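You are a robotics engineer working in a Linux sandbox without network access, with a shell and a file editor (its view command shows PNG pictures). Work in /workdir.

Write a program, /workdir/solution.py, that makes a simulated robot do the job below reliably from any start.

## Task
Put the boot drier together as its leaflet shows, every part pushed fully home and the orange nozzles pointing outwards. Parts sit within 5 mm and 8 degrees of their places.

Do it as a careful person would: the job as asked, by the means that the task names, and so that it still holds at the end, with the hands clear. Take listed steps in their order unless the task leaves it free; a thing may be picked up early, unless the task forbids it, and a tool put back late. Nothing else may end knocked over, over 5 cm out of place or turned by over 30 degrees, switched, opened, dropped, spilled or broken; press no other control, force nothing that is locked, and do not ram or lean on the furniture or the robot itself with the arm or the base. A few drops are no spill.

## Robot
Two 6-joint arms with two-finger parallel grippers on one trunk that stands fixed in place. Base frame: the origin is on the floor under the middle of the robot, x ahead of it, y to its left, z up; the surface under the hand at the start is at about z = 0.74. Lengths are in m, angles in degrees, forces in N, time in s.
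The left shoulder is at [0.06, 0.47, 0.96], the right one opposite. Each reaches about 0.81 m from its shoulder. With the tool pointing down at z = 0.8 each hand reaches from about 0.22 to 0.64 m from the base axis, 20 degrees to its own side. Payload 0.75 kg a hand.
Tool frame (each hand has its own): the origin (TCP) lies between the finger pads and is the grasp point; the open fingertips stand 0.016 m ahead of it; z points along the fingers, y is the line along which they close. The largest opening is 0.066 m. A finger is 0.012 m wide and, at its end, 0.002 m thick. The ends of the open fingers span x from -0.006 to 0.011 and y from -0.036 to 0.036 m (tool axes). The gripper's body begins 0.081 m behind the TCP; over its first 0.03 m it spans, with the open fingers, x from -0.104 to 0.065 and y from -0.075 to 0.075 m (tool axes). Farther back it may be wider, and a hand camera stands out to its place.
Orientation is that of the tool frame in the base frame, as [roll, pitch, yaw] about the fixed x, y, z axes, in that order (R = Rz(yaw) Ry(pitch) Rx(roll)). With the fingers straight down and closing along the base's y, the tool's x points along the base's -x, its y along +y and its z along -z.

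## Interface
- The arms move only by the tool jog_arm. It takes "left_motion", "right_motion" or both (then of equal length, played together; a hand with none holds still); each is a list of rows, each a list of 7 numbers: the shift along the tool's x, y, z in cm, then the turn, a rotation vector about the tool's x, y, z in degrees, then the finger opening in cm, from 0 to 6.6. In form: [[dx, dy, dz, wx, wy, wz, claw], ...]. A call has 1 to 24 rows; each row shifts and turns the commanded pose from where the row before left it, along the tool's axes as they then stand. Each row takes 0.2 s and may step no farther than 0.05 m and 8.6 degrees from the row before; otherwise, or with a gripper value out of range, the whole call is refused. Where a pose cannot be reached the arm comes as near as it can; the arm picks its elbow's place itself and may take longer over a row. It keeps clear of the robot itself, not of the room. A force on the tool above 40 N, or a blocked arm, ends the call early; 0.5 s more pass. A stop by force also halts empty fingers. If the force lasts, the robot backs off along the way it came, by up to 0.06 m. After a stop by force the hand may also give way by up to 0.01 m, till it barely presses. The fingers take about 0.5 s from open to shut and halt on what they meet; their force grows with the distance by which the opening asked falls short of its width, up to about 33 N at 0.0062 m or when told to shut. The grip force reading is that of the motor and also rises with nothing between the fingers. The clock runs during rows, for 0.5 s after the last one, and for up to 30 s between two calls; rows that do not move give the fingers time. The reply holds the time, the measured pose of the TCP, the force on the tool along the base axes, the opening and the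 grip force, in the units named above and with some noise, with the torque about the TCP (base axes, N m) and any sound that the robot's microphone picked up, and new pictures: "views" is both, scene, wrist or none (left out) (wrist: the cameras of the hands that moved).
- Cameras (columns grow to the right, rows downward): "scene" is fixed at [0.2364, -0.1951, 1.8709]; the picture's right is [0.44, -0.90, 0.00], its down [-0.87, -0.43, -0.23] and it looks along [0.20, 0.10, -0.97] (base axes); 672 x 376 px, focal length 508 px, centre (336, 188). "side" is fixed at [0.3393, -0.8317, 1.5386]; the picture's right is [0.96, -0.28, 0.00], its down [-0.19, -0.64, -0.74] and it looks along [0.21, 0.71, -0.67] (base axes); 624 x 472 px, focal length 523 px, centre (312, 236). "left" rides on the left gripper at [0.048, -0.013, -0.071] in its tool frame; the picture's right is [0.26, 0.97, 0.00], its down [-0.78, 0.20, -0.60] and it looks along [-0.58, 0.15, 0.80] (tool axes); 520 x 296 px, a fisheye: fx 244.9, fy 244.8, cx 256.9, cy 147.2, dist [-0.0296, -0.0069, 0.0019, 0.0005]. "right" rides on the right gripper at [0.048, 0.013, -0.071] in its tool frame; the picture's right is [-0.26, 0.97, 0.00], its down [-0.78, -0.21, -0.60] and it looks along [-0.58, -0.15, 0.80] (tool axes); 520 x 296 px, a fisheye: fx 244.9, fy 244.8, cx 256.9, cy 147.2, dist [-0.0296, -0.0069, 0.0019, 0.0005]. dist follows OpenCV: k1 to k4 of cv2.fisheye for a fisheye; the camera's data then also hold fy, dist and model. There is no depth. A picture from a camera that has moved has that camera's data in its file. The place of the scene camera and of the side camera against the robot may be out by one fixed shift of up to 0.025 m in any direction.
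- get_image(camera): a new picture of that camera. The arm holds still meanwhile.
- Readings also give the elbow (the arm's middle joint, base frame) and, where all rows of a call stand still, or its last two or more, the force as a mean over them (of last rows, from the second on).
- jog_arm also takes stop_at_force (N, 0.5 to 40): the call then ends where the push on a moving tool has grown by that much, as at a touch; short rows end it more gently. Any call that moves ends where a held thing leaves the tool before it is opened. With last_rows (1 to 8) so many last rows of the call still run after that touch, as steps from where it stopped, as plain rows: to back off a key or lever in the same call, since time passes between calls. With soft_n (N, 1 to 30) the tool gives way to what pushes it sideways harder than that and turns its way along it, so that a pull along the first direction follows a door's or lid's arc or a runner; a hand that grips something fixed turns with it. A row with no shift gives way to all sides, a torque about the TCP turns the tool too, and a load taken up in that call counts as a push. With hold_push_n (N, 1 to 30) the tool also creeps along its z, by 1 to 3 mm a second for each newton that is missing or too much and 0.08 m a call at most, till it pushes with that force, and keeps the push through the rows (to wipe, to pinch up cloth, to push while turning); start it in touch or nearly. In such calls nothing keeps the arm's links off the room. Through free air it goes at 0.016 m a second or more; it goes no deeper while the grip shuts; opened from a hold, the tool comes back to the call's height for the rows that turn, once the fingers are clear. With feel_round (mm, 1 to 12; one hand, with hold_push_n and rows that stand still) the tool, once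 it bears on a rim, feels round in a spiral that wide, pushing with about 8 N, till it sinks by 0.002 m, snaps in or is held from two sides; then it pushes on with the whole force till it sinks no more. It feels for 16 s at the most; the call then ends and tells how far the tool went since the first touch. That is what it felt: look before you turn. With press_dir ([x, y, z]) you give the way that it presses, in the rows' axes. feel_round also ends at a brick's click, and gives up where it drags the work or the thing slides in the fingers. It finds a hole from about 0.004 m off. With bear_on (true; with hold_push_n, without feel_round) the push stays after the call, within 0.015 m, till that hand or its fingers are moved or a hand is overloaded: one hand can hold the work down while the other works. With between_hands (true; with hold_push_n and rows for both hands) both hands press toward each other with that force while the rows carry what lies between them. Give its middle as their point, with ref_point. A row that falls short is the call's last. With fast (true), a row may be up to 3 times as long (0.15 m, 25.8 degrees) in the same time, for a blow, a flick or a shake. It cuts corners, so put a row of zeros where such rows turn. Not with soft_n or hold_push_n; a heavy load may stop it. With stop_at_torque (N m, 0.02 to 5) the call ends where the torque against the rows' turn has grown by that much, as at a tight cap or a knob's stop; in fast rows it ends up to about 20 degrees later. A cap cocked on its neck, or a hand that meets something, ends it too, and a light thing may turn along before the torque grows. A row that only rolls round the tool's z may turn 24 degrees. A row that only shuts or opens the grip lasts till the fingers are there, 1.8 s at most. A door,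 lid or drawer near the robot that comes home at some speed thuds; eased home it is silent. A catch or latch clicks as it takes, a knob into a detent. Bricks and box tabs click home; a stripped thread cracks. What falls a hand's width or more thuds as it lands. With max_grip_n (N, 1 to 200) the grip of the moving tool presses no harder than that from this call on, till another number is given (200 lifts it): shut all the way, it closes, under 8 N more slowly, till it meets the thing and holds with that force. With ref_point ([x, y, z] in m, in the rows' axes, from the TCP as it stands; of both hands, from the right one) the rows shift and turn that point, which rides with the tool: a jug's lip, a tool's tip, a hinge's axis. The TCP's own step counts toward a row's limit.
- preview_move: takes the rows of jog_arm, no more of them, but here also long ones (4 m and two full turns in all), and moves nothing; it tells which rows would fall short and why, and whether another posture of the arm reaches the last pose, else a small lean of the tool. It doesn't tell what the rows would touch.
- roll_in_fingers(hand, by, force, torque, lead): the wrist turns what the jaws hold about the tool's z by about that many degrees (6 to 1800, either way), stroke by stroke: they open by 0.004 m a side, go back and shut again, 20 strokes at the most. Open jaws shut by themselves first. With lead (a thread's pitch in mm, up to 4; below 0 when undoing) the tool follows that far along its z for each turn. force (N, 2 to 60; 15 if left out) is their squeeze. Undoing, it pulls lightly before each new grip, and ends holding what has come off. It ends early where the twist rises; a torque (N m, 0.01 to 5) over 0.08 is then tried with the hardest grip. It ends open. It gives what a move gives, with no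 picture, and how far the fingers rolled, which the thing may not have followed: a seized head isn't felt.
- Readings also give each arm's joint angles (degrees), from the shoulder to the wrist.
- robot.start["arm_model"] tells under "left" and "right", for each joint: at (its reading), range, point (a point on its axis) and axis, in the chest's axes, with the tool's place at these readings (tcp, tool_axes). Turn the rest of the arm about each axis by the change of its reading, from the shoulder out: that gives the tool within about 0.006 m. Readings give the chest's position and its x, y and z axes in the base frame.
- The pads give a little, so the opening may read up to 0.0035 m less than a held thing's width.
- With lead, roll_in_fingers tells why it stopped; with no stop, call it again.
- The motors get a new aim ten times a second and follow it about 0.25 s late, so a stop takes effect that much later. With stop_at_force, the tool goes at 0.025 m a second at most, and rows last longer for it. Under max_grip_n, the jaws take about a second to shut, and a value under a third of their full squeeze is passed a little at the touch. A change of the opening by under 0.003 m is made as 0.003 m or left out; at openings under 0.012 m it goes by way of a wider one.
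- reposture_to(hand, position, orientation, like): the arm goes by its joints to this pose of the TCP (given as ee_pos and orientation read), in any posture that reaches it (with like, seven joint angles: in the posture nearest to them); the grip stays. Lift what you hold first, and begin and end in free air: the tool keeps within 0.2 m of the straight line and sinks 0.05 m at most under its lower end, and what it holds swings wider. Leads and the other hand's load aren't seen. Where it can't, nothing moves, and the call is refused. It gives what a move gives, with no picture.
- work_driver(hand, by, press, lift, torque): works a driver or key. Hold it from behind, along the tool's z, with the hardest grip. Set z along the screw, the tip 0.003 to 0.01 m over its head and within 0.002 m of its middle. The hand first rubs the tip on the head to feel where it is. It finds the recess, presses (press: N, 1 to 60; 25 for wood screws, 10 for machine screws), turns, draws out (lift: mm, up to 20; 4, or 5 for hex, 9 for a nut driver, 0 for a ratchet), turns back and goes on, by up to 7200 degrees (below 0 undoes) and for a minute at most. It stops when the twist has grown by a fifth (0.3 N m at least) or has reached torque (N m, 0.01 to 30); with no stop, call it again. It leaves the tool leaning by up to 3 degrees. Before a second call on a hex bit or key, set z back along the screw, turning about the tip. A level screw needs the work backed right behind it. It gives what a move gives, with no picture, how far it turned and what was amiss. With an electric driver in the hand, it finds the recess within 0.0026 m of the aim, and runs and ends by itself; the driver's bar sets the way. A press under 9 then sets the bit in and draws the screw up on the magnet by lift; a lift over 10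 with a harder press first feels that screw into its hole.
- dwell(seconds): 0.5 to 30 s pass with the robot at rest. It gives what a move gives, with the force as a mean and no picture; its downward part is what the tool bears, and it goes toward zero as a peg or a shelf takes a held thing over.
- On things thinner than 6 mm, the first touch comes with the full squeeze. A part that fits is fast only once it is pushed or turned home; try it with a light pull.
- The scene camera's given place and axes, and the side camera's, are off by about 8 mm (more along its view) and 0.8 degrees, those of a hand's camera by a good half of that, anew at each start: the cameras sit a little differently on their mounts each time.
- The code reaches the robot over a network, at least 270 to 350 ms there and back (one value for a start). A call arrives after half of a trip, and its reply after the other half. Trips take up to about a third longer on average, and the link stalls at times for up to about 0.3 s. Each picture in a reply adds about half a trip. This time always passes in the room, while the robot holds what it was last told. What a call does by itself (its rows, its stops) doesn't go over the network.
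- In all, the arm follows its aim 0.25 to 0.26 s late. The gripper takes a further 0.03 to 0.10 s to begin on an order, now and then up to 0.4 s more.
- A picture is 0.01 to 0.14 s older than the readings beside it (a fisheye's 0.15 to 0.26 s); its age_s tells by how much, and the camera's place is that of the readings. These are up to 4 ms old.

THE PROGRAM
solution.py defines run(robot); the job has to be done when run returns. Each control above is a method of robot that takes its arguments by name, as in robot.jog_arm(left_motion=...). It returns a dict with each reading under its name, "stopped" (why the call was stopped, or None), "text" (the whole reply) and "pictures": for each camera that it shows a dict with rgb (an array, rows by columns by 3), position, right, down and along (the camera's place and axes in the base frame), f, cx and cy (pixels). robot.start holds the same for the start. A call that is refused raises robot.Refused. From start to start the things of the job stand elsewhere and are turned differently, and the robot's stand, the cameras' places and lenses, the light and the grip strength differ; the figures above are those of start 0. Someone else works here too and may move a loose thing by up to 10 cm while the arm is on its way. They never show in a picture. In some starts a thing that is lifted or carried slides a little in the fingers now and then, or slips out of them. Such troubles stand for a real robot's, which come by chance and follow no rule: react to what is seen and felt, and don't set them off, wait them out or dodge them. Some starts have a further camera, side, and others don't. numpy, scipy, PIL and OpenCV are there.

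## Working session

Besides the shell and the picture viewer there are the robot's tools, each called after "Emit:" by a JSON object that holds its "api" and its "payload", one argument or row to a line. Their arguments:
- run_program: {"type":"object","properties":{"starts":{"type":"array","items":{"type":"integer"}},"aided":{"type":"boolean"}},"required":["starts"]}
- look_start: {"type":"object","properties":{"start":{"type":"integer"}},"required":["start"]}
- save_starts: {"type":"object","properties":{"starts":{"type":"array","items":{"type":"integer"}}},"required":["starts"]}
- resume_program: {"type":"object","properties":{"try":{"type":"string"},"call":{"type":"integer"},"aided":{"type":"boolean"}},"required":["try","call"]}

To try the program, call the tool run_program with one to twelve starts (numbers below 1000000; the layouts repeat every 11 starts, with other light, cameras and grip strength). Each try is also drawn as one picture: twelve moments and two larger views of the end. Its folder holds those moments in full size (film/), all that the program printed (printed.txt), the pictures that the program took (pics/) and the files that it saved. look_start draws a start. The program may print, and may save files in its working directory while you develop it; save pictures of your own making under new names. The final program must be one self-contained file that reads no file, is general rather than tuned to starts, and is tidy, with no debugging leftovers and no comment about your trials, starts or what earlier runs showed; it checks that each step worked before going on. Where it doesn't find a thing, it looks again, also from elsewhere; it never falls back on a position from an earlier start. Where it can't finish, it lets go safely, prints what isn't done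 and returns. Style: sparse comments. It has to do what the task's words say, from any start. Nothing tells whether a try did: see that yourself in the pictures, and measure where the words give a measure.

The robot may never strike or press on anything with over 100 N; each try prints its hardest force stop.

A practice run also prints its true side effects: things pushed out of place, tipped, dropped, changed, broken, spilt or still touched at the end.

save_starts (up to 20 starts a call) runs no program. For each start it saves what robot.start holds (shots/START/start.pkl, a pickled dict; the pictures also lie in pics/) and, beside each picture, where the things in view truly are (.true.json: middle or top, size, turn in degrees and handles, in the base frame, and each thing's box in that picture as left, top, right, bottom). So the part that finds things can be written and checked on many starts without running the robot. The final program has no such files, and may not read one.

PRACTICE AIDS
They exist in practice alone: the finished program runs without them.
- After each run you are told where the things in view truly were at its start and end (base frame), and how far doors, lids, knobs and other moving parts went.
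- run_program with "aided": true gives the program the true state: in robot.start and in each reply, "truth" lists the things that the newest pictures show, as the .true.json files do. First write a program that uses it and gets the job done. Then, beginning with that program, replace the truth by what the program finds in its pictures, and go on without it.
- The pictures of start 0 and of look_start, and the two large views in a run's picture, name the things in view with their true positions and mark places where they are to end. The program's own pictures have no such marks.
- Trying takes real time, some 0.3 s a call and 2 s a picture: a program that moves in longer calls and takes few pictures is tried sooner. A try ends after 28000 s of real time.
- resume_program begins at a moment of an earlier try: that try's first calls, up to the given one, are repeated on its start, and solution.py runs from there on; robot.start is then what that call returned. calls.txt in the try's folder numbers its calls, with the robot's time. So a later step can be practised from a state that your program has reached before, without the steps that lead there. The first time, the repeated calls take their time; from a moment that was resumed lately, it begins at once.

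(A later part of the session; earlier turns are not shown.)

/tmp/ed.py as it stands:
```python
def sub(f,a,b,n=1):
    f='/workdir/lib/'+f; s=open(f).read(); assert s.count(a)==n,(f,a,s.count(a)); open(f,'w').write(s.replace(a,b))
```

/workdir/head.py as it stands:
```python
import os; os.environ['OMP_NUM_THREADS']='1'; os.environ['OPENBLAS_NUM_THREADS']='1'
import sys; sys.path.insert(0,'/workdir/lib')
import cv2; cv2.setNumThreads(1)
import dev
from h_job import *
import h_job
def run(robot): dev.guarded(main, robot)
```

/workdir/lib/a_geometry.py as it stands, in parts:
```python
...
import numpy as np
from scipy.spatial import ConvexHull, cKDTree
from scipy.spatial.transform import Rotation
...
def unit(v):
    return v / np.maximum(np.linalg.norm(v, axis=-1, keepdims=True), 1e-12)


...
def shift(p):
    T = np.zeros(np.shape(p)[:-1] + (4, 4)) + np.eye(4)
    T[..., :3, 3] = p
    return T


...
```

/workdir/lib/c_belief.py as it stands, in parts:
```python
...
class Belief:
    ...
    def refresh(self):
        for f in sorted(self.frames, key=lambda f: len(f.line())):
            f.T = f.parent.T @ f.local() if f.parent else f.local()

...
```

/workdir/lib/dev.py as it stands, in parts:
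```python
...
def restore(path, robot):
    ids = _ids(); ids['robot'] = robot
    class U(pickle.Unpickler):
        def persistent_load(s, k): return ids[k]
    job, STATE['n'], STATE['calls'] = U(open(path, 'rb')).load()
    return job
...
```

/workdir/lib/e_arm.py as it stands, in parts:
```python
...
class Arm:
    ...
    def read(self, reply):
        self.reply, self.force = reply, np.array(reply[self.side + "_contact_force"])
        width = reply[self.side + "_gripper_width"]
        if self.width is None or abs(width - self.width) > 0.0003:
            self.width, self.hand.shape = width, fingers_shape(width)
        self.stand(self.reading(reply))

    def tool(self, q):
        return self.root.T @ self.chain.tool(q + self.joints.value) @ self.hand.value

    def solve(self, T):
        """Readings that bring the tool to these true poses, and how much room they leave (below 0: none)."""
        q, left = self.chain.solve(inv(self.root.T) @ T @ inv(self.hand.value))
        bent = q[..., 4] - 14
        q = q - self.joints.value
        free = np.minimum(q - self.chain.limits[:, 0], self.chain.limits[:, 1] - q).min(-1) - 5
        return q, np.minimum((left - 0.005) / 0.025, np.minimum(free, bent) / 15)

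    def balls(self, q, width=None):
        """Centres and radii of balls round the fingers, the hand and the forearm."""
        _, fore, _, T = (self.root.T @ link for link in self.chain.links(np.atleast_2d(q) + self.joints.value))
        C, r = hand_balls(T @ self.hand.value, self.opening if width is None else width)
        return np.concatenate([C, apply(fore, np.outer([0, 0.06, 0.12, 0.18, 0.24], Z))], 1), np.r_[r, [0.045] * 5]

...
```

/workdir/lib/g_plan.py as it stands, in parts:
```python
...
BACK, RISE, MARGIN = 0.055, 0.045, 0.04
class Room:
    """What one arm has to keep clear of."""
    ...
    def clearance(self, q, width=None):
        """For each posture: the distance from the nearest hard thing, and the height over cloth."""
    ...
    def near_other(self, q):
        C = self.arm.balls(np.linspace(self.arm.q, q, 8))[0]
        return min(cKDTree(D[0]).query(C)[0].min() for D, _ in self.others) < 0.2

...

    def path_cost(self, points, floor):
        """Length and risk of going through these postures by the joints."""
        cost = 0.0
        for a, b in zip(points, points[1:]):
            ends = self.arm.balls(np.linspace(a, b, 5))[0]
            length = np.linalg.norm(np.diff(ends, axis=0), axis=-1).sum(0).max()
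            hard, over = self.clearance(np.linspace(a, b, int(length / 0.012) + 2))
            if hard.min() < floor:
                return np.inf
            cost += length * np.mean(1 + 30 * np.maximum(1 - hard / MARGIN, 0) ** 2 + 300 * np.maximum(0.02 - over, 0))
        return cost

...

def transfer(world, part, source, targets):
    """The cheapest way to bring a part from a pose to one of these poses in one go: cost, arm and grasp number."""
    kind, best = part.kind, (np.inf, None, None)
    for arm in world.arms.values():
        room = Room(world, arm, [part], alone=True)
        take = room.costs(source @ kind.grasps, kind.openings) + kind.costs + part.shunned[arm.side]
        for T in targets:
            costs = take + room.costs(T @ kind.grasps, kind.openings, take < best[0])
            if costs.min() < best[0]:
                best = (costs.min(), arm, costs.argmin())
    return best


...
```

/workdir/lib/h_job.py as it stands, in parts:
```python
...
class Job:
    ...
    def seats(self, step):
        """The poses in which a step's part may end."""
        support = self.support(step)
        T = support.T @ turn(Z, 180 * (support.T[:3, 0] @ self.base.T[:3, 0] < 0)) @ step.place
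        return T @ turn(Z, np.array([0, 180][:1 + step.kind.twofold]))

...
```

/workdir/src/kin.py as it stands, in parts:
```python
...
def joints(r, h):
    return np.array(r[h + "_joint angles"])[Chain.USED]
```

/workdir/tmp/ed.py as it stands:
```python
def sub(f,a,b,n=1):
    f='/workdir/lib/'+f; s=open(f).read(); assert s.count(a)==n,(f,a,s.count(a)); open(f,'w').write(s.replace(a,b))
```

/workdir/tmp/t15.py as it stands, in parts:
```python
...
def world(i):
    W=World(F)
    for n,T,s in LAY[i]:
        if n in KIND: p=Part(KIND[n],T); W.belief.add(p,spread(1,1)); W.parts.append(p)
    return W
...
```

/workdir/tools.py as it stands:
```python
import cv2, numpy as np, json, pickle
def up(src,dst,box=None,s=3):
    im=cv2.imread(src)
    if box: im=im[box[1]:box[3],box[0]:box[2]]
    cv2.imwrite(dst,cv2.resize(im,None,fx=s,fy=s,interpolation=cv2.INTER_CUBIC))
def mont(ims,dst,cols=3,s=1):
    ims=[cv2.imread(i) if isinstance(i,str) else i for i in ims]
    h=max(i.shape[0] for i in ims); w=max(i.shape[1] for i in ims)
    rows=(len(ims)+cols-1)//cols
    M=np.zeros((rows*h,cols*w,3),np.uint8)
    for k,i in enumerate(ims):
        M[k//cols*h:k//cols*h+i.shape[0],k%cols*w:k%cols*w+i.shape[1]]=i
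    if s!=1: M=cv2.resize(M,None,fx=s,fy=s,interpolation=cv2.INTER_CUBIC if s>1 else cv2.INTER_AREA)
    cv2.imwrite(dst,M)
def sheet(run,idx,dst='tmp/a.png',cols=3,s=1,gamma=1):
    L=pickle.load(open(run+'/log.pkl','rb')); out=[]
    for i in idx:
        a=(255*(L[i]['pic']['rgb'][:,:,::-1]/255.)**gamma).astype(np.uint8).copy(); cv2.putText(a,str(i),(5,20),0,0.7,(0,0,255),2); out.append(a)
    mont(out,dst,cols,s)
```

```bash
cd /workdir; grep -v -E 'track|again|probe|PARTS|off \[' runs/020_start22/trace.txt | cut -c1-175 | sed -n '1,175p'
```

```text
[0] fingers left 0.94
[0] fingers right 0.87
[23] base left [-0.06   0.299 -0.     0.001 -0.     0.144]
[23] haul left [-0.07  -0.043  0.076] [ 0.     0.342 -0.94 ] [1. 0. 0.] 3
[31] grasp miss [-1.01  -1.047 -0.612  0.545  8.361  3.805]
[32] gripped base 0.0352 0.0345 32.1
[34] hauled [ 11. -16.   0.  -4.   5. -44.] crept [ -4.   1.   1.   2. -14.   3.] [15.7 -8.5  0.1] 0.0352 10.4
[36] hauled [ 16. -24.   0.  -6.   7. -82.] crept [ -5.   1.   0.   2. -21.  19.] [14.8 -4.9 -0.2] 0.0352 14.7
[38] hauled [  17.  -26.    1.   -7.    6. -112.] crept [ -7.   0.  -0.  -3. -25.  42.] [13.2 -2.7 -0.6] 0.0352 19.0
[42] base left [-0.079  0.172 -0.001  0.006 -0.003  0.188]
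[42] haul right [0.07  0.035 0.074] [ 0.     0.643 -0.766] [1. 0. 0.] 3
[51] grasp miss [ 1.168  0.732  0.356 -4.921 -2.862  7.665]
[52] gripped base 0.0352 0.0345 32.4
[54] hauled [-16. -25.  -0.   3.  -5.  65.] crept [ -3.  -0.  -1.  10.   8. -16.] [14.9  8.6  0.4] 0.0352 13.1
[56] hauled [-19. -38.  -0.   4.  -5.  96.] crept [ -6.  -0.  -2.  16.  -2. -23.] [13.2  3.6 -0.6] 0.0352 22.0
[60] base left [-0.056  0.124 -0.001  0.006  0.004 -0.005]
[60] haul left [-0.07   0.04   0.076] [ 0.  0. -1.] [1. 0. 0.] 3
[69] grasp miss [ 0.391 -0.509 -1.112  0.872 -1.991  0.685]
[70] gripped base 0.0352 0.0345 32.0
[72] hauled [ 12. -22.   1.  -0.   6. -87.] crept [ -4.   0.   3.  10. -10.  29.] [15.9 -6.1  0.5] 0.0352 11.7
[74] hauled [   9.  -30.    1.   -1.    4. -145.] crept [ -7.   0.   3.  16. -20.  71.] [12.7  3.3  0.4] 0.0363 18.0
[78] base left [-0.065  0.068 -0.001  0.004 -0.003  0.145]
[78] haul right [0.07  0.039 0.076] [ 0.     0.174 -0.985] [-1.  0.  0.] 2
[88] grasp miss [-1.14  -0.7    0.938  4.468 -3.202  4.497]
[89] gripped base 0.0352 0.0345 32.2
[91] hauled [-10. -21.   0.  -8.  -7.  50.] crept [ 1.  0.  1.  4. 15. -0.] [15.1  9.8 -0.2] 0.0352 12.4
[93] hauled [-11. -29.   1. -13.  -7.  91.] crept [  3.   0.   1.   8.  24. -21.] [12.8  3.1  0.8] 0.0352 18.3
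[95] hauled [  3. -13.   1. -14.  -8.  53.] crept [  3.   0.   0. -18.  32. -23.] [  1.1 -14.2   2.1] 0.0352 21.1
[99] base left [-0.062  0.01  -0.001  0.004  0.007 -0.048]
[99] haul right [ 0.073 -0.04   0.076] [-0.342  0.    -0.94 ] [ 0. -1.  0.] 2
[107] grasp miss [ -0.207  -1.279  -0.01    4.32    6.06  -11.285]
[108] gripped base 0.027 0.0265 31.8
[110] hauled [  3.   7.   0.  -7.   3. -25.] crept [ 3. -0.  0. -8.  9.  8.] [ 4.1 14.1  0.2] 0.027 7.6
[112] hauled [  6.  10.   1.  -8.   1. -38.] crept [ 5. -0. -0. -5.  9.  9.] [ 2.6 14.7 -0.1] 0.027 7.8
[114] hauled [  6.   7.   1.  -8.   3. -40.] crept [ 5.  0. -0.  5.  5. 13.] [-6.7 -4.6 -2.3] 0.027 9.2
[118] base left [-0.006 -0.007 -0.001  0.008 -0.001  0.045]
[118] FETCH filter 3.2 right [ 0.641 -0.276  0.741] [ 0.    -0.342 -0.94 ] 0.0395
[125] grasp miss [-0.302  0.55  -0.147 -1.721 -1.818  1.518]
[126] gripped filter 0.0107 0.0115 32.1
[128] DELIVER filter [3.568 3.547]
[134] hover [-0.3 -0.   0.1 13.6 11.9  0.7]
[141] plunge 0 [0. 0.] [ 0.2 -0.3 37.4 -9.9 21.2 -4.5] doubt [ 0.5  0.9  0.6 13.6  5.5  7.4]
[142]   sink 27.0 0 [ 0.7  0.7 28.2 -3.   1.8  4.5] [0.1 4.4 6.1] 0.0107
[143]   sink 20.2 4 [ 0.5 -0.3 23.6 -6.4 -1.5  3.7] [-1.6 -2.5 12.7] 0.0107
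[144]   sink 15.6 4 [ 0.9 -0.3 21.6 -4.7 -1.5  3.7] [-2.7 -2.6 14.9] 0.0107
[145]   sink 13.6 16 [-0.6  0.3  6.7  5.3  8.6 -0.2] [ 1.7  0.8 11.8] 0.0107
[146]   sink 0.0 16 [-0.7  0.  -2.5  5.3 -1.1  1.4] [ 1.9  4.3 17.7] 0.0107
[147]   sink -2.5 16 [-0.6 -0.2 -2.7  1.9  0.5  0.7] [ 1.6  2.5 14.4] 0.0107
[148]   sink -2.7 28 [-0.6 -0.7 -3.   0.2 -1.1 -2.2] [ 3.7  6.1 23.4] 0.0107
[149]   sink -3.0 38 [-0.9 -0.8 -2.9  0.2  0.5 -2.8] [ 0.6 -4.7 28.2] 0.0107
[150]   sink -2.9 43 [-0.7 -0.9 -3.   0.2 -1.1 -2.2] [ 2.2  2.1 35.5] 0.0107
[152]   sink -3.0 2 [-0.5 -0.1 -3.   3.6  0.5 -0.9] [-1.  -2.6  1.9] 0.0107
[156] SEATED filter [-0.2  0.4 -2.6 -1.8  1.  -6.5] true [ 0.284 -0.008  0.76 ] y-89.0 t0 est [ 0.29  -0.011  0.757]
[156] FETCH long pipe 0.0 left [0.586 0.334 0.743] [-0.342  0.    -0.94 ] 0.062
[163] grasp miss [-0.237 -0.175  0.905  2.559 -3.074  1.024]
[164] gripped long pipe 0.0329 0.034 31.4
[166] DELIVER long pipe [inf  0.]
[174] hover [-3.5  3.9 -1.8 10.  -1.2 -0.8]
[178] hover [ -0.2   0.7  -0.4   1.7 -10.7   3.4]
[181] plunge 0 [0. 0.] [ 0.5  0.1 20.  11.2 -2.7 -0.5] doubt [0.9 0.9 0.7 7.1 7.3 5.1]
[182]   sink 9.5 0 [-0.6  0.3 11.9 -2.2  3.1  0.6] [ 4.  -8.4  1. ] 0.0329
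[183]   sink 9.5 5 [ 1.7  0.9  2.4  3.  -9.1  0.8] [-2.   2.5  2.2] 0.0329
[184]   sink 0.0 4 [ 1.6  1.   0.9  5.9  1.9 -0.7] [  4.5 -11.2   5. ] 0.0329
[185]   sink 0.0 16 [0.8 0.9 0.8 2.6 1.3 2.4] [ 1.7 -2.8 15.3] 0.0329
[186]   sink 0.0 28 [ 1.5  0.9  0.6  6.  -5.6  0.3] [-4.7  9.9 21.1] 0.0329
[187]   sink 0.0 38 [ 1.1  0.8  0.5  4.2 -2.2  1.4] [ 2.7 -5.9 29.4] 0.0329
[188]   sink 0.0 42 [ 1.2  0.8  0.5  2.6 -2.3  0.4] [  7.1 -14.2  32.6] 0.0329
[190]   sink 0.5 2 [ 1.8  0.2  0.6  1.  -2.2 -0.6] [ 3.7 -7.3  0.8] 0.0329
[194] SEATED long pipe [ 0.2  0.1  0.1  0.7  2.3 -0.8] true [ 0.326 -0.076  0.797] y-89.0 t0 est [ 0.332 -0.08   0.796]
[194] FETCH long pipe 0.0 left [0.587 0.244 0.743] [ 0.    -0.342 -0.94 ] 0.066
[199] grasp miss [ 0.773  0.565  0.927  3.986 -1.163 -5.03 ]
[200] gripped long pipe 0.0411 0.042 31.9
[202] DELIVER long pipe [0. 0.]
[209] hover [ -0.4  -0.4  -0.8 -10.   -5.7   4.8]
[211] plunge 0 [0. 0.] [ 0.1 -0.6 21.7 -5.6  9.5 -4. ] doubt [ 0.7  1.3  0.7 11.8  6.4 15.9]
[212]   sink 9.5 0 [-0.5 -0.8  6.3 -0.3  3.3  5.3] [  8.2 -10.7  -0.5] 0.0411
[213]   sink 0.0 4 [-0.5 -1.3  2.  -1.8 -0.8 -1.4] [ 0.4 -1.5  9.3] 0.0411
[214]   sink 0.0 4 [-0.4 -1.3  2.  -1.8 -0.8 -1.4] [-0.5  0.   7.9] 0.0411
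[215]   sink 0.0 16 [ 0.7 -0.1  1.7  3.9 -6.9  2.9] [ 3.  -4.3 21. ] 0.0411
[216]   sink 0.0 28 [ 0.7  0.5  1.7  1.8 -3.9  1.5] [-4.2  6.8 28.3] 0.0411
[217]   sink 0.0 33 [ 0.7  0.8  1.6  3.6 -3.8 -0.1] [-6.4  9.5 32.2] 0.0411
[218]   sink 1.6 2 [ 0.6  0.7  1.7 -0.3  0.8 -2.2] [-4.8  7.8  7.4] 0.0411
[222] SEATED long pipe [-0.1  0.   0.1 -0.3  0.7  4.2] true [0.323 0.063 0.797] y92.0 t0 est [0.328 0.06  0.796]
[222] FETCH nozzle 2.0 right [ 0.532 -0.218  0.743] [ 0.342  0.    -0.94 ] 0.0625
[234] grasp miss [ -1.94   -1.264  -0.598 -11.06    6.959  -0.227]
[235] gripped nozzle 0.034 0.0345 32.3
[237] DELIVER nozzle [1.443]
[244] hover [ -0.4  -1.3  -2.  -14.5   2.6   5.1]
[248] hover [ -0.4  -1.6  -6.9 -19.8   4.6  -0.9]
[252] hover [ 0.4  0.6 -3.2 -9.6  0.2 -3.4]
[259] plunge 0 [0. 0.] [-1.  -2.7 18.5 -8.1 -3.1 -3.6] doubt [ 1.2  1.2  1.   9.6 11.1 13.5]
[260]   sink 9.5 0 [-1.1 -1.1  9.5 -0.1  0.7 -1.3] [-0.9 -1.8 -0.5] 0.034
[261]   sink 1.5 4 [-2.6 -0.1  0.4  4.3  9.6 -0.1] [3.6 8.1 2.6] 0.034
[262]   sink 0.0 4 [-1.8 -0.1 -1.2  2.9  2.6 -1.1] [ 6.3 11.5  4.1] 0.034
[263]   sink -1.2 16 [-3.8 -0.9 -1.6 -0.7  7.7 -0.5] [ 2.1  5.2 11.4] 0.034
[264]   sink -1.6 28 [-5.2  0.4 -1.7  2.5  9.6 -1.2] [-3.1 -3.9 17.1] 0.034
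[265]   sink -1.7 40 [-5.8  0.5 -1.8  2.4 11.3 -1.2] [ 8.2 15.6 34.5] 0.034
[267]   sink -1.8 2 [-6.1  1.1 -2.4  2.6  4.4 -3.4] [2.  7.1 1.5] 0.0337
[271] SEATED nozzle [-0.2  0.1 -1.5 -2.1  2.2  5.1] true [0.322 0.063 0.937] y91.0 t0 est [0.327 0.059 0.935]
[271] FETCH nozzle 8.7 right [ 0.544 -0.323  0.743] [-0.866  0.    -0.5  ] 0.0485
[280] grasp miss [  0.696  -0.168   1.251  -7.118 -11.911   2.052]
[281] gripped nozzle 0.0333 0.0345 32.0
[283] DELIVER nozzle [0.128]
[289] hover [  1.4  -1.6   0.4  -9.7 -11.1   0.7]
[291] hover [ -0.5   0.3   0.9 -12.5  -9.1  -6. ]
[294] plunge 0 [0. 0.] [  0.7   0.4  20.9 -11.8   9.2   9.1] doubt [1.2 0.7 0.8 6.5 6.2 8.1]
[295]   sink 9.5 0 [-0.6  1.5 11.9 -5.8 10.3 -5.8] [ 0.6 -1.   3.1] 0.0333
[296]   sink 9.5 5 [  1.9   1.1   7.4   4.4 -10.4  -3.3] [ 2.3  0.5 -0.4] 0.0333
[297]   sink 0.0 4 [ 1.3  0.1 -1.7  1.  -2.4  0.2] [-0.7  2.   4. ] 0.0333
[298]   sink -1.7 4 [ 1.2  1.4 -1.7  2.7 -2.5 -4.6] [ 1.5 -0.2  2.6] 0.0333
[299]   sink -1.7 16 [ 1.3  1.2 -2.   4.4 -0.7 -4.2] [-3.5 -3.5 15.3] 0.0333
[300]   sink -2.0 28 [ 0.8  1.6 -2.   4.4 -2.5 -6. ] [-4.3 -3.1 23.7] 0.0333
[301]   sink -2.0 38 [  1.8   2.7  -2.4  15.  -15.8   0.2] [-6.7 -5.8 32.6] 0.0333
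[303]   sink -2.4 2 [ 1.1  3.5 -2.4  2.9  4.3  0.2] [-2.2 -0.1  5.4] 0.0333
[307] SEATED nozzle [ 0.1  0.  -1.2  1.5  0.2 -9.1] true [ 0.326 -0.076  0.937] y-90.0 t0 est [ 0.332 -0.08   0.936]
[307] FETCH short pipe 1.4 left [0.495 0.332 0.743] [ 0.     0.342 -0.94 ] 0.066
[313] grasp miss [ 0.367 -0.389  0.653  0.078 -5.688  1.3  ]
[314] gripped short pipe 0.0407 0.042 32.0
[316] DELIVER short pipe [0.004   inf]
[318] Traceback (most recent call last):
  File "/workdir/lib/dev.py", line 15, in guarded
    try: f(Spy(robot))
         ~^^^^^^^^^^^^
  File "/workdir/lib/h_job.py", line 347, in run
    job.work()
    ~~~~~~~~^^
  File "/workdir/lib/h_job.py", line 338, in work
    if self.advance():
       ~~~~~~~~~~~~^^
  File "/workdir/lib/h_job.py", line 324, in advance
    self.deliver(holder, step)
    ~~~~~~~~~~~~^^^^^^^^^^^^^^
  File "/workdir/lib/h_job.py", line 252, in deliver
    self.go(arm, arm.solve(shift(Z * (step.depth + 0.035)) @ seat() @ inv(part.value))[0])
    ~~~~~~~^^^^^^^^^^^^^^^^^^^^^^^^^^^^^^^^^^^^^^^^^^^^^^^^^^^^^^^^^^^^^^^^^^^^^^^^^^^^^^^
  File "/workdir/lib/h_job.py", line 63, in go
    raise Trouble(f"no free way for the {arm.side} arm")
h_job.Trouble: no free way for the left arm
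```

```bash
cd /workdir; grep -v -E 'track|again|probe|PARTS|off \[|sink|File|~|\^' runs/020_start25/trace.txt | cut -c1-175 | awk '!/hauled|grasp miss/' | tail -62; grep -E '^\[(41[0-9])\]' runs/020_start25/trace.txt | cut -c1-200 | head
```

```text
[136] base left [-0.179  0.006 -0.001  0.004 -0.001 -0.041]
[136] haul left [-0.071 -0.04   0.076] [ 0.174  0.    -0.985] [0. 1. 0.] 3
[145] gripped base 0.0272 0.0265 27.5
[151] base left [-0.155  0.012 -0.001  0.002 -0.004  0.005]
[151] haul left [-0.073  0.04   0.076] [ 0.342  0.    -0.94 ] [0. 1. 0.] 3
[160] gripped base 0.0272 0.0265 27.7
[166] base left [-0.124  0.017 -0.001 -0.001 -0.005 -0.001]
[166] haul right [ 0.073 -0.04   0.076] [-0.342  0.    -0.94 ] [ 0. -1.  0.] 3
[175] gripped base 0.0272 0.0265 27.2
[183] base left [-0.053 -0.008 -0.     0.001 -0.002  0.043]
[183] haul right [0.073 0.04  0.076] [-0.342  0.    -0.94 ] [0. 1. 0.] 1
[192] gripped base 0.0272 0.0265 26.7
[198] base left [-0.009 -0.013 -0.     0.001 -0.     0.009]
[198] haul left [-0.07  -0.043  0.076] [ 0.     0.342 -0.94 ] [1. 0. 0.] 1
[208] gripped base 0.0351 0.0345 26.9
[214] base left [-0.002 -0.006 -0.    -0.    -0.009 -0.008]
[214] FETCH filter 8.3 right [ 0.651 -0.155  0.741] [ 0.    -0.5   -0.866] 0.0255
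[224] gripped filter 0.0111 0.0115 27.2
[226] DELIVER filter [3.598   inf]
[235] hover [ 2.9  3.1  4.3  9.3 -7.1 -1.4]
[237] hover [-0.4 -0.2 -0.2 -1.3  7.9 -4. ]
[240] plunge 0 [0. 0.] [ 0.3  0.5 38.8  1.1 -5.8  2. ] doubt [ 0.6  0.8  0.7 18.4  7.7  6. ]
[254] SEATED filter [-0.4  0.  -1.8  1.2 -4.8 -1.6] true [ 0.291 -0.016  0.76 ] y88.0 t0 est [ 0.293 -0.013  0.758]
[254] FETCH long pipe 0.0 left [0.602 0.419 0.744] [-0.5    0.    -0.866] 0.062
[264] gripped long pipe 0.0332 0.034 26.7
[266] DELIVER long pipe [inf  0.]
[274] hover [  0.8   0.1   2.8   8.7 -19.9   3.4]
[278] hover [-3.6  0.3 -0.6 11.5 -9.1 -0.1]
[282] hover [-0.4  1.3  0.1  4.  -4.6  4.8]
[284] plunge 0 [0. 0.] [ 0.6 -0.5 20.1  6.4 -9.2 -4.1] doubt [1.  0.9 0.6 6.9 7.6 4.7]
[297] SEATED long pipe [ 0.5  0.1 -0.6 -0.3 -1.9  1.3] true [ 0.329 -0.087  0.797] y-92.0 t0 est [ 0.331 -0.083  0.797]
[297] FETCH long pipe 0.0 left [0.597 0.329 0.743] [ 0.    -0.174 -0.985] 0.066
[303] gripped long pipe 0.0412 0.042 27.4
[305] DELIVER long pipe [0. 0.]
[311] hover [ 0.3  0.1  1.4  3.2 -1.4 -0.8]
[318] plunge 0 [0. 0.] [-0.2  0.4 20.7 -4.5  0.3 -0.1] doubt [0.7 0.8 0.7 6.  5.6 7.3]
[323]   blocked [  3.6   2.1  18.4   0.2 -13.    3.3] true [0.335 0.05  0.815] y89.0 t1 est [0.336 0.053 0.815] true [ 0.292 -0.016  0.74 ] y-92.0 t0 est [ 0.293 -0.013  0.74 
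[329] hover [-0.4  1.1 -1.2  2.8  3.8  2.4]
[335] plunge 1 [0. 0.] [-0.9 -0.1 20.9  6.5  4.3 -2.3] doubt [0.8 0.8 0.7 5.8 5.4 6.5]
[340]   blocked [ 3.7  0.5 18.1 -2.  -7.9 -1.5] true [0.334 0.05  0.815] y88.0 t0 est [0.335 0.053 0.815] true [ 0.292 -0.016  0.74 ] y-92.0 t0 est [ 0.293 -0.013  0.74 ]
[346] hover [  0.2  -1.4   0.9 -16.6  -3.6   2.2]
[351] plunge 2 [0. 0.] [ 0.2  0.5 19.6  0.2 11.2 -0. ] doubt [0.7 0.8 0.7 5.7 5.2 6.2]
[372] SEATED long pipe [-0.2 -0.4 -3.8  1.9  5.7 23.9] true [0.333 0.053 0.797] y88.0 t0 est [0.334 0.057 0.793]
[372] FETCH nozzle 0.9 right [ 0.668 -0.203  0.743] [ 0.643  0.    -0.766] 0.0625
[382] gripped nozzle 0.0336 0.0345 27.0
[384] DELIVER nozzle [0.]
[390] hover [ 0.5 -0.1 -0.6  0.3 -2.4  0.2]
[396] plunge 0 [0. 0.] [ 0.3 -0.4 20.6 -2.6  3.9 -0. ] doubt [ 1.6  1.5  1.4  9.2 11.2 15.3]
[409] SEATED nozzle [ -0.1  -0.1   1.6  -0.6  -0.7 -32.1] true [0.333 0.052 0.937] y88.0 t0 est [0.334 0.057 0.935]
[409] FETCH nozzle 1.3 right [ 0.553 -0.082  0.743] [-0.643  0.    -0.766] 0.0625
[418] gripped nozzle 0.0335 0.0345 27.0
[419]    >> jog_arm stopped in row 9 (right hand): the held thing left the tool; the commanded pose is now the measured one []
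[419] Traceback (most recent call last):
    try: f(Spy(robot))
    job.work()
    if self.advance():
    self.fetch(step)
    self.slide(arm, shift(Z * RISE) @ arm.hand.T)
    self.check(arm, arm.slide(T))
    raise Trouble(f"the {arm.side} arm did not get there: {arm.reply['stopped'] or 'it fell short'}")
h_job.Trouble: the right arm did not get there: stopped in row 9 (right hand): the held thing left the tool; the commanded pose is now the measured one

[412] track [('base', 0.85, 28), ('nozzl', 0.86, 133), ('paddl', 0.85, 113), ('filte', 0.73, 20), ('long ', 0.85, 40)] 2.2
[415] track [('base', 0.45, 13), ('nozzl', 0.86, 172), ('paddl', 0.85, 107), ('long ', 0.82, 21)] 1.6
[417] grasp miss [-0.679 -0.538 -0.316 -0.657  2.968  1.379]
[418] gripped nozzle 0.0335 0.0345 27.0
[419]    >> jog_arm stopped in row 9 (right hand): the held thing left the tool; the commanded pose is now the measured one []
[419] Traceback (most recent call last):
```

```bash
cd /workdir; grep -E '^\[(1[3-9][0-9]|20[0-9]|21[0-4])\]' runs/020_start25/trace.txt | grep hauled | cut -c1-150; grep -E '^\[(31[8-9]|32[0-3]|35[1-9]|36[0-9]|37[0-2])\]' runs/020_start25/trace.txt | cut -c1-150; python - <<'EOF'
import tools
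tools.mont([f'runs/020_start25/dbg/{n}.jpg' for n in (412,415,372,390)],'tmp/a.png',2,0.6)
EOF
```

```text
[130] hauled [  5. -15.   2.  -1.   1.  51.] crept [ -4.   1.  -0.  29.  -3. -67.] [10.6 -5.2 -7. ] 0.0361 11.1
[132] hauled [-0. -9.  1. -3.  1. 43.] crept [ -4.   0.  -1.   9. -13. -55.] [ 5.1  4.  -9.2] 0.0358 11.9
[147] hauled [ 20.  -8.  -0.  -1.   3. -38.] crept [-7.  0.  3. 12. 21. -3.] [-5.2 19.9 14.3] 0.0272 11.8
[162] hauled [20. -9.  0. -0.  0.  6.] crept [ -7.   1.   4. -13.   9. -21.] [-2.5 16.8  4.4] 0.0276 13.6
[177] hauled [  6.   8.  -0.  -1.   0. -21.] crept [ 5. -0. -0. -5. 12. -3.] [ 6.4 16.6  0.5] 0.0272 8.2
[179] hauled [ 12.  13.   0.  -1.   2. -41.] crept [ 9. -0. -2. -4. 10.  4.] [ 3.8 15.2 -0.7] 0.0272 8.7
[194] hauled [ 9. 13.  0. -2.  3. -8.] crept [-7.  1.  0. 16. -2. -9.] [ 2.9 13.1 -2.7] 0.0272 9.2
[210] hauled [ 1.  6.  0. -1.  9.  9.] crept [ 1.  1.  3. 15. -2. -1.] [-8.3 13.6  1.7] 0.0351 9.1
[318] plunge 0 [0. 0.] [-0.2  0.4 20.7 -4.5  0.3 -0.1] doubt [0.7 0.8 0.7 6.  5.6 7.3]
[319]   sink 9.5 0 [  2.3   2.7  19.1   7.9 -13.7   6.3] [ 2.8 -3.1  9.5] 0.0412
[320]   sink 9.5 5 [  3.3   4.1  18.6  13.1 -17.2   6.5] [ 5.2 -4.8 16.2] 0.0412
[321]   sink 9.5 12 [  3.7   4.1  18.5  13.1 -18.9   6.8] [ 0.6 -0.9 18.3] 0.0412
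[322]   sink 9.5 20 [  4.    3.7  18.3  11.3 -18.7   3.4] [ 0.3 -1.1 25.3] 0.0412
[323] track [('base', 0.94, 102), ('filte', 0.73, 20), ('long ', 0.92, 155), ('long ', 0.91, 61)] 7.3
[323]   blocked [  3.6   2.1  18.4   0.2 -13.    3.3] true [0.335 0.05  0.815] y89.0 t1 est [0.336 0.053 0.815] true [ 0.292 -0.016  0.74 ] y-92.0 t0 
[351] plunge 2 [0. 0.] [ 0.2  0.5 19.6  0.2 11.2 -0. ] doubt [0.7 0.8 0.7 5.7 5.2 6.2]
[352]   sink 9.5 0 [-0.1  0.2  8.3  3.4 -0.7 -2.7] [  7.4 -10.3  -0.3] 0.0412
[353]   sink 0.3 4 [-0.6 -0.1  0.4 -0.2 -0.9  1.3] [ 2.4 -1.7  8.1] 0.0412
[354]   sink 0.0 4 [-0.6 -0.   0.4 -0.2 -0.9  1.3] [-6.1  8.1  0.8] 0.0412
[355]   sink 0.0 16 [-0.5  0.4  0.3 -0.2  1.  -0.6] [-2.2  2.5 13.4] 0.0412
[356]   sink 0.0 28 [-0.4  0.6  0.3  1.5 -0.8 -0.5] [ 1.9 -2.1 22.8] 0.0412
[357]   sink 0.0 39 [-0.8  1.   0.1  5.   2.6 -1.2] [-5.   6.  29.6] 0.0412
[358]   sink 0.0 42 [-0.7  1.  -0.4  5.1  2.5  0.4] [-2.1  1.6 30.7] 0.0412
[359]   sink -0.4 46 [-1.7  0.5 -6.1 -0.3  9.5 -2.9] [-2.3  0.7 29.5] 0.0412
[360]   sink -6.1 46 [ -1.5   0.4 -11.3   1.3   5.9  -1.7] [ 3.8 -6.8 28.8] 0.0417
[361]   sink -11.3 46 [ -1.    0.9 -15.2   4.7   2.3  -0.3] [ 3.1 -6.7 29.4] 0.0413
[362]   sink -15.2 46 [ -1.8   0.1 -23.9  -2.5  10.8  -2.5] [-2.5  1.2 27.6] 0.0413
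[363]   sink -23.9 46 [ -1.9  -0.1 -31.8   0.8   5.4  -1.6] [  6.1 -11.   28. ] 0.0413
[364]   sink -31.8 46 [ -1.    0.1 -35.5   4.1   0.3  -3.4] [ 3.2 -6.3 29.2] 0.0413
[365]   sink -35.5 46 [ -2.9  -1.  -43.   -3.   12.   -2.4] [-2.7  2.3 29.8] 0.0413
[366]   sink -43.0 46 [ -2.6  -0.8 -42.9   0.4   6.8  -2. ] [ 4.8 -9.  36.6] 0.0413
[368]   sink -42.9 2 [ -1.8  -1.2 -42.5   0.3  -5.1  -0.5] [  6.3 -10.   -1.3] 0.0413
[372] track [('base', 0.94, 91), ('filte', 0.79, 20), ('long ', 0.51, 177), ('long ', 0.93, 47)] 19.8
[372] SEATED long pipe [-0.2 -0.4 -3.8  1.9  5.7 23.9] true [0.333 0.053 0.797] y88.0 t0 est [0.334 0.057 0.793]
[372] FETCH nozzle 0.9 right [ 0.668 -0.203  0.743] [ 0.643  0.    -0.766] 0.0625
```

View /workdir/tmp/a.png

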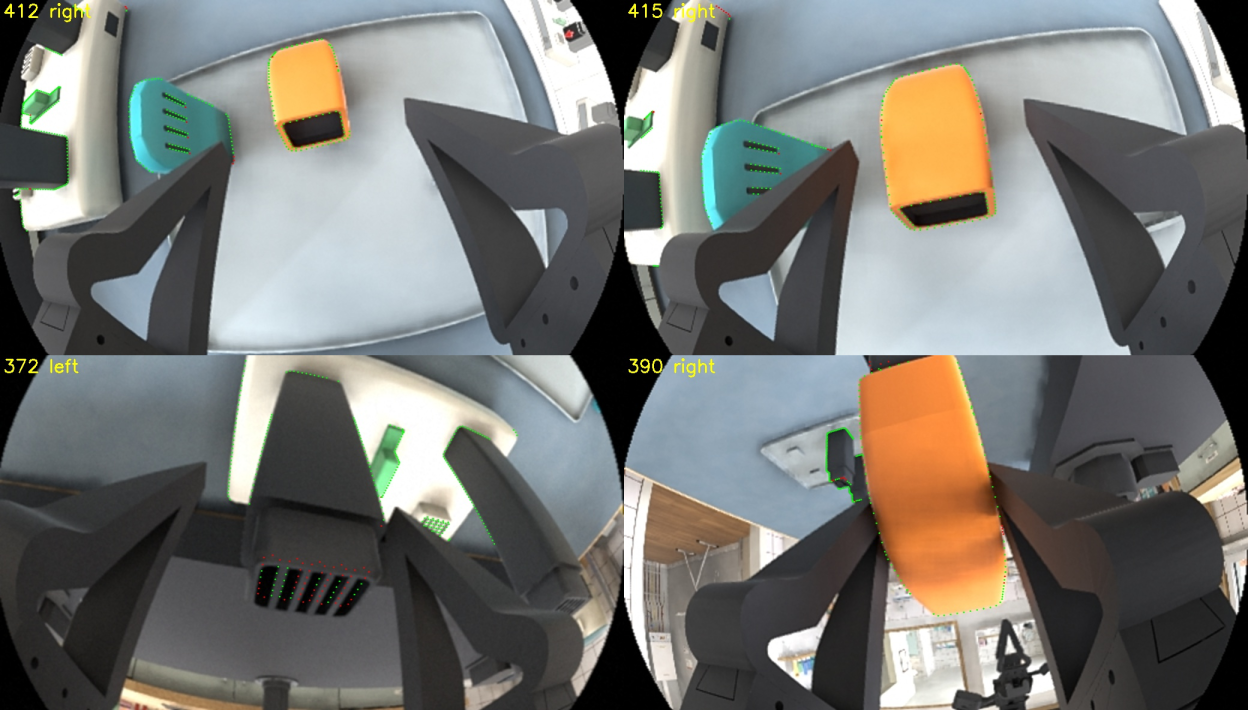

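```bash
cd /workdir; ls runs/020_start22/ck | tr '\n' ' '; cat > tmp/t20.py <<'EOF'
exec(open('/workdir/head.py').read())
job=dev.restore('runs/020_start22/ck/316.pkl',None); arm=job.arms['left']; part=arm.held; step=job.steps[5]
seat=job.seats(step)[0]
q=arm.solve(shift(Z*(step.depth+0.035))@seat@inv(part.value))[0]
room=Room(job.world,arm); print(arm.q,q,room.near_other(q),room.clearance(np.array([arm.q,q])), job.arms['right'].hand.T[:3,3])
print(Room(job.world,arm,alone=True).clearance(np.array([arm.q,q])))
print(arm.tool(q))
for p in job.world.parts: print(p.kind.name,p.T[:3,3])
EOF
python tmp/t20.py; grep -E '^\[31[5-8]\]' runs/020_start22/trace.txt | head -5 | cut -c1-200
```

```text
118.pkl 128.pkl 141.pkl 156.pkl 166.pkl 181.pkl 194.pkl 202.pkl 211.pkl 222.pkl 23.pkl 237.pkl 259.pkl 271.pkl 283.pkl 294.pkl 307.pkl 316.pkl 42.pkl 60.pkl 78.pkl 99.pkl [16.738 40.034 73.542  1.803 83.597 17.687] [ 80.166  48.354  45.406 -23.663  80.672 -94.474] True (array([ 0.044, -0.016]), array([1., 1.])) [ 0.335 -0.137  1.008]
(array([0.055, 0.021]), array([1., 1.]))
[[ 0.935  0.032  0.352  0.25 ]
 [ 0.03  -0.999  0.012 -0.082]
 [ 0.353 -0.    -0.936  0.907]
 [ 0.     0.     0.     1.   ]]
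base [ 0.29  -0.011  0.74 ]
long pipe [0.328 0.06  0.797]
filter [ 0.29  -0.011  0.756]
short pipe [0.497 0.242 0.743]
long pipe [ 0.332 -0.079  0.797]
short pipe [0.493 0.333 0.784]
nozzle [0.327 0.06  0.936]
nozzle [ 0.332 -0.08   0.936]
paddle [ 0.45  -0.245  0.742]
paddle [ 0.475 -0.329  0.743]
[316] track [('short', 0.88, 163), ('short', 0.7, 177)] 0.9
[316] DELIVER short pipe [0.004   inf]
[318] off [ 0.736 -1.059  0.738 -0.354 -0.692  1.53 ] q [  2.414 -24.068 109.798  -1.507  94.224   2.004] [2.4, -24.1, 0.0, 109.8, -1.5, 94.3, 1.9]
[318] Traceback (most recent call last):
```

```bash
cd /workdir; python - <<'EOF'
import sys; sys.path[:0]=['/workdir/tmp']
from ed import sub
f='g_plan.py'
s=open('lib/'+f).read()
i,j=s.index('    def path_cost('),s.index('def transfer(')
s=s[:i]+'''    def risk(self, q, floor):
        hard, over = self.clearance(q)
        return np.where(hard < floor, np.inf, 1 + 30 * np.maximum(1 - hard / MARGIN, 0) ** 2 + 300 * np.maximum(0.02 - over, 0))

    def route(self, goal):
        """A safe way by the joints, or None. Legs between raised postures are checked only once they look best."""
        arm, line = self.arm, np.linspace(self.arm.q, goal, 4)
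        floor = min(0.012, self.clearance(line[[0, 3]])[0].min() - 0.002)
        nodes = [line[[0, 3]]]
        for q in line:
            T = arm.tool(q)
            inward = unit((arm.root.T[:3, 3] - T[:3, 3]) * [1, 1, 0])
            moves = [Z * up + inward * back - T[:3, 2] * out
                     for up in (0.04, 0.1, 0.17, 0.25) for back in (0, 0.07, 0.15) for out in (0, 0.06)]
            Q, room = arm.solve(shift(np.array(moves)) @ T)
            nodes.append(Q[(room > -0.2) & (np.abs(Q - q).max(1) < 70) & (self.risk(Q, floor) < 12)])
        nodes = np.vstack(nodes)
        C, risk = arm.balls(nodes)[0][:, ::4], self.risk(nodes, floor)
        length = np.linalg.norm(C[:, None] - C, axis=-1).max(-1) + 0.001 * np.abs(nodes[:, None] - nodes).max(-1)
        hoped, known = 1.5 * length + 0.02 * (risk[:, None] + risk), np.full(length.shape, np.nan)
        for n in range(400):
            costs = np.where(np.isnan(known), hoped * (1 + n / 40), known)
            total, before = dijkstra(costs, indices=1, return_predecessors=True)
            if not np.isfinite(total[0]):
                return None
            way = [0]
            while way[-1] != 1:
                way.append(before[way[-1]])
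            unknown = [leg for leg in zip(way, way[1:]) if np.isnan(known[leg])]
            if not unknown:
                return list(nodes[way[1:]])
            a, b = max(unknown, key=lambda leg: length[leg])
            risks = self.risk(np.linspace(nodes[a], nodes[b], int(length[a, b] / 0.012) + 2), floor)
            known[a, b] = known[b, a] = length[a, b] * risks.mean() + 0.02


'''+s[j:]
open('lib/'+f,'w').write(s)
sub('a_geometry.py','from scipy.spatial import','from scipy.sparse.csgraph import dijkstra\nfrom scipy.spatial import')
EOF
cat >> tmp/t20.py <<'EOF'
import time
r=job.arms['right']; r.joints.q=np.array([2.414,-24.068,109.798,-1.507,94.224,2.004]); job.belief.refresh()
room=Room(job.world,arm); t=time.time(); n=[0]; f=room.risk
def g(*a): n[0]+=1; return f(*a)
room.risk=g
p=room.route(q); print(time.time()-t,n)
for a,b in zip([arm.q,*p],p): print(b,arm.tool(b)[:3,3],room.clearance(np.linspace(a,b,30))[0].min())
EOF
python tmp/t20.py | tail -6
```

```text
paddle [ 0.45  -0.245  0.742]
paddle [ 0.475 -0.329  0.743]
1.2393536567687988 [195]
[ 38.443   5.039  91.209  -6.57   93.358 -19.757] [0.35  0.271 1.026] 0.027033710808879285
[ 82.601  11.375  87.861 -24.032  76.387 -90.243] [0.203 0.06  1.007] 0.014385703695266703
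[ 80.166  48.354  45.406 -23.663  80.672 -94.474] [ 0.25  -0.082  0.907] 0.020983785603861792
```

```bash
cd /workdir; ls runs/020_start22/dbg | tr '\n' ' '; python - <<'EOF'
import tools,cv2,glob
fs=[f for f in sorted(glob.glob('runs/020_start22/dbg/*.jpg')) if 119<=int(f[-7:-4])<=156]
print(fs)
tools.mont([cv2.imread(f)[0:420,240:800] for f in fs[:6]],'tmp/a.png',3,0.9)
EOF
```

```text
006.jpg 009.jpg 011.jpg 013.jpg 015.jpg 017.jpg 019.jpg 021.jpg 023.jpg 025.jpg 030.jpg 034.jpg 036.jpg 038.jpg 042.jpg 047.jpg 050.jpg 054.jpg 056.jpg 060.jpg 065.jpg 068.jpg 072.jpg 074.jpg 078.jpg 082.jpg 087.jpg 091.jpg 093.jpg 095.jpg 099.jpg 101.jpg 105.jpg 110.jpg 112.jpg 114.jpg 118.jpg 120.jpg 124.jpg 128.jpg 130.jpg 134.jpg 156.jpg 158.jpg 162.jpg 166.jpg 170.jpg 174.jpg 178.jpg 194.jpg 196.jpg 198.jpg 202.jpg 205.jpg 209.jpg 222.jpg 226.jpg 231.jpg 237.jpg 240.jpg 244.jpg 248.jpg 252.jpg 271.jpg 274.jpg 278.jpg 283.jpg 285.jpg 289.jpg 291.jpg 307.jpg 309.jpg 311.jpg 316.jpg ['runs/020_start22/dbg/120.jpg', 'runs/020_start22/dbg/124.jpg', 'runs/020_start22/dbg/128.jpg', 'runs/020_start22/dbg/130.jpg', 'runs/020_start22/dbg/134.jpg', 'runs/020_start22/dbg/156.jpg']
```

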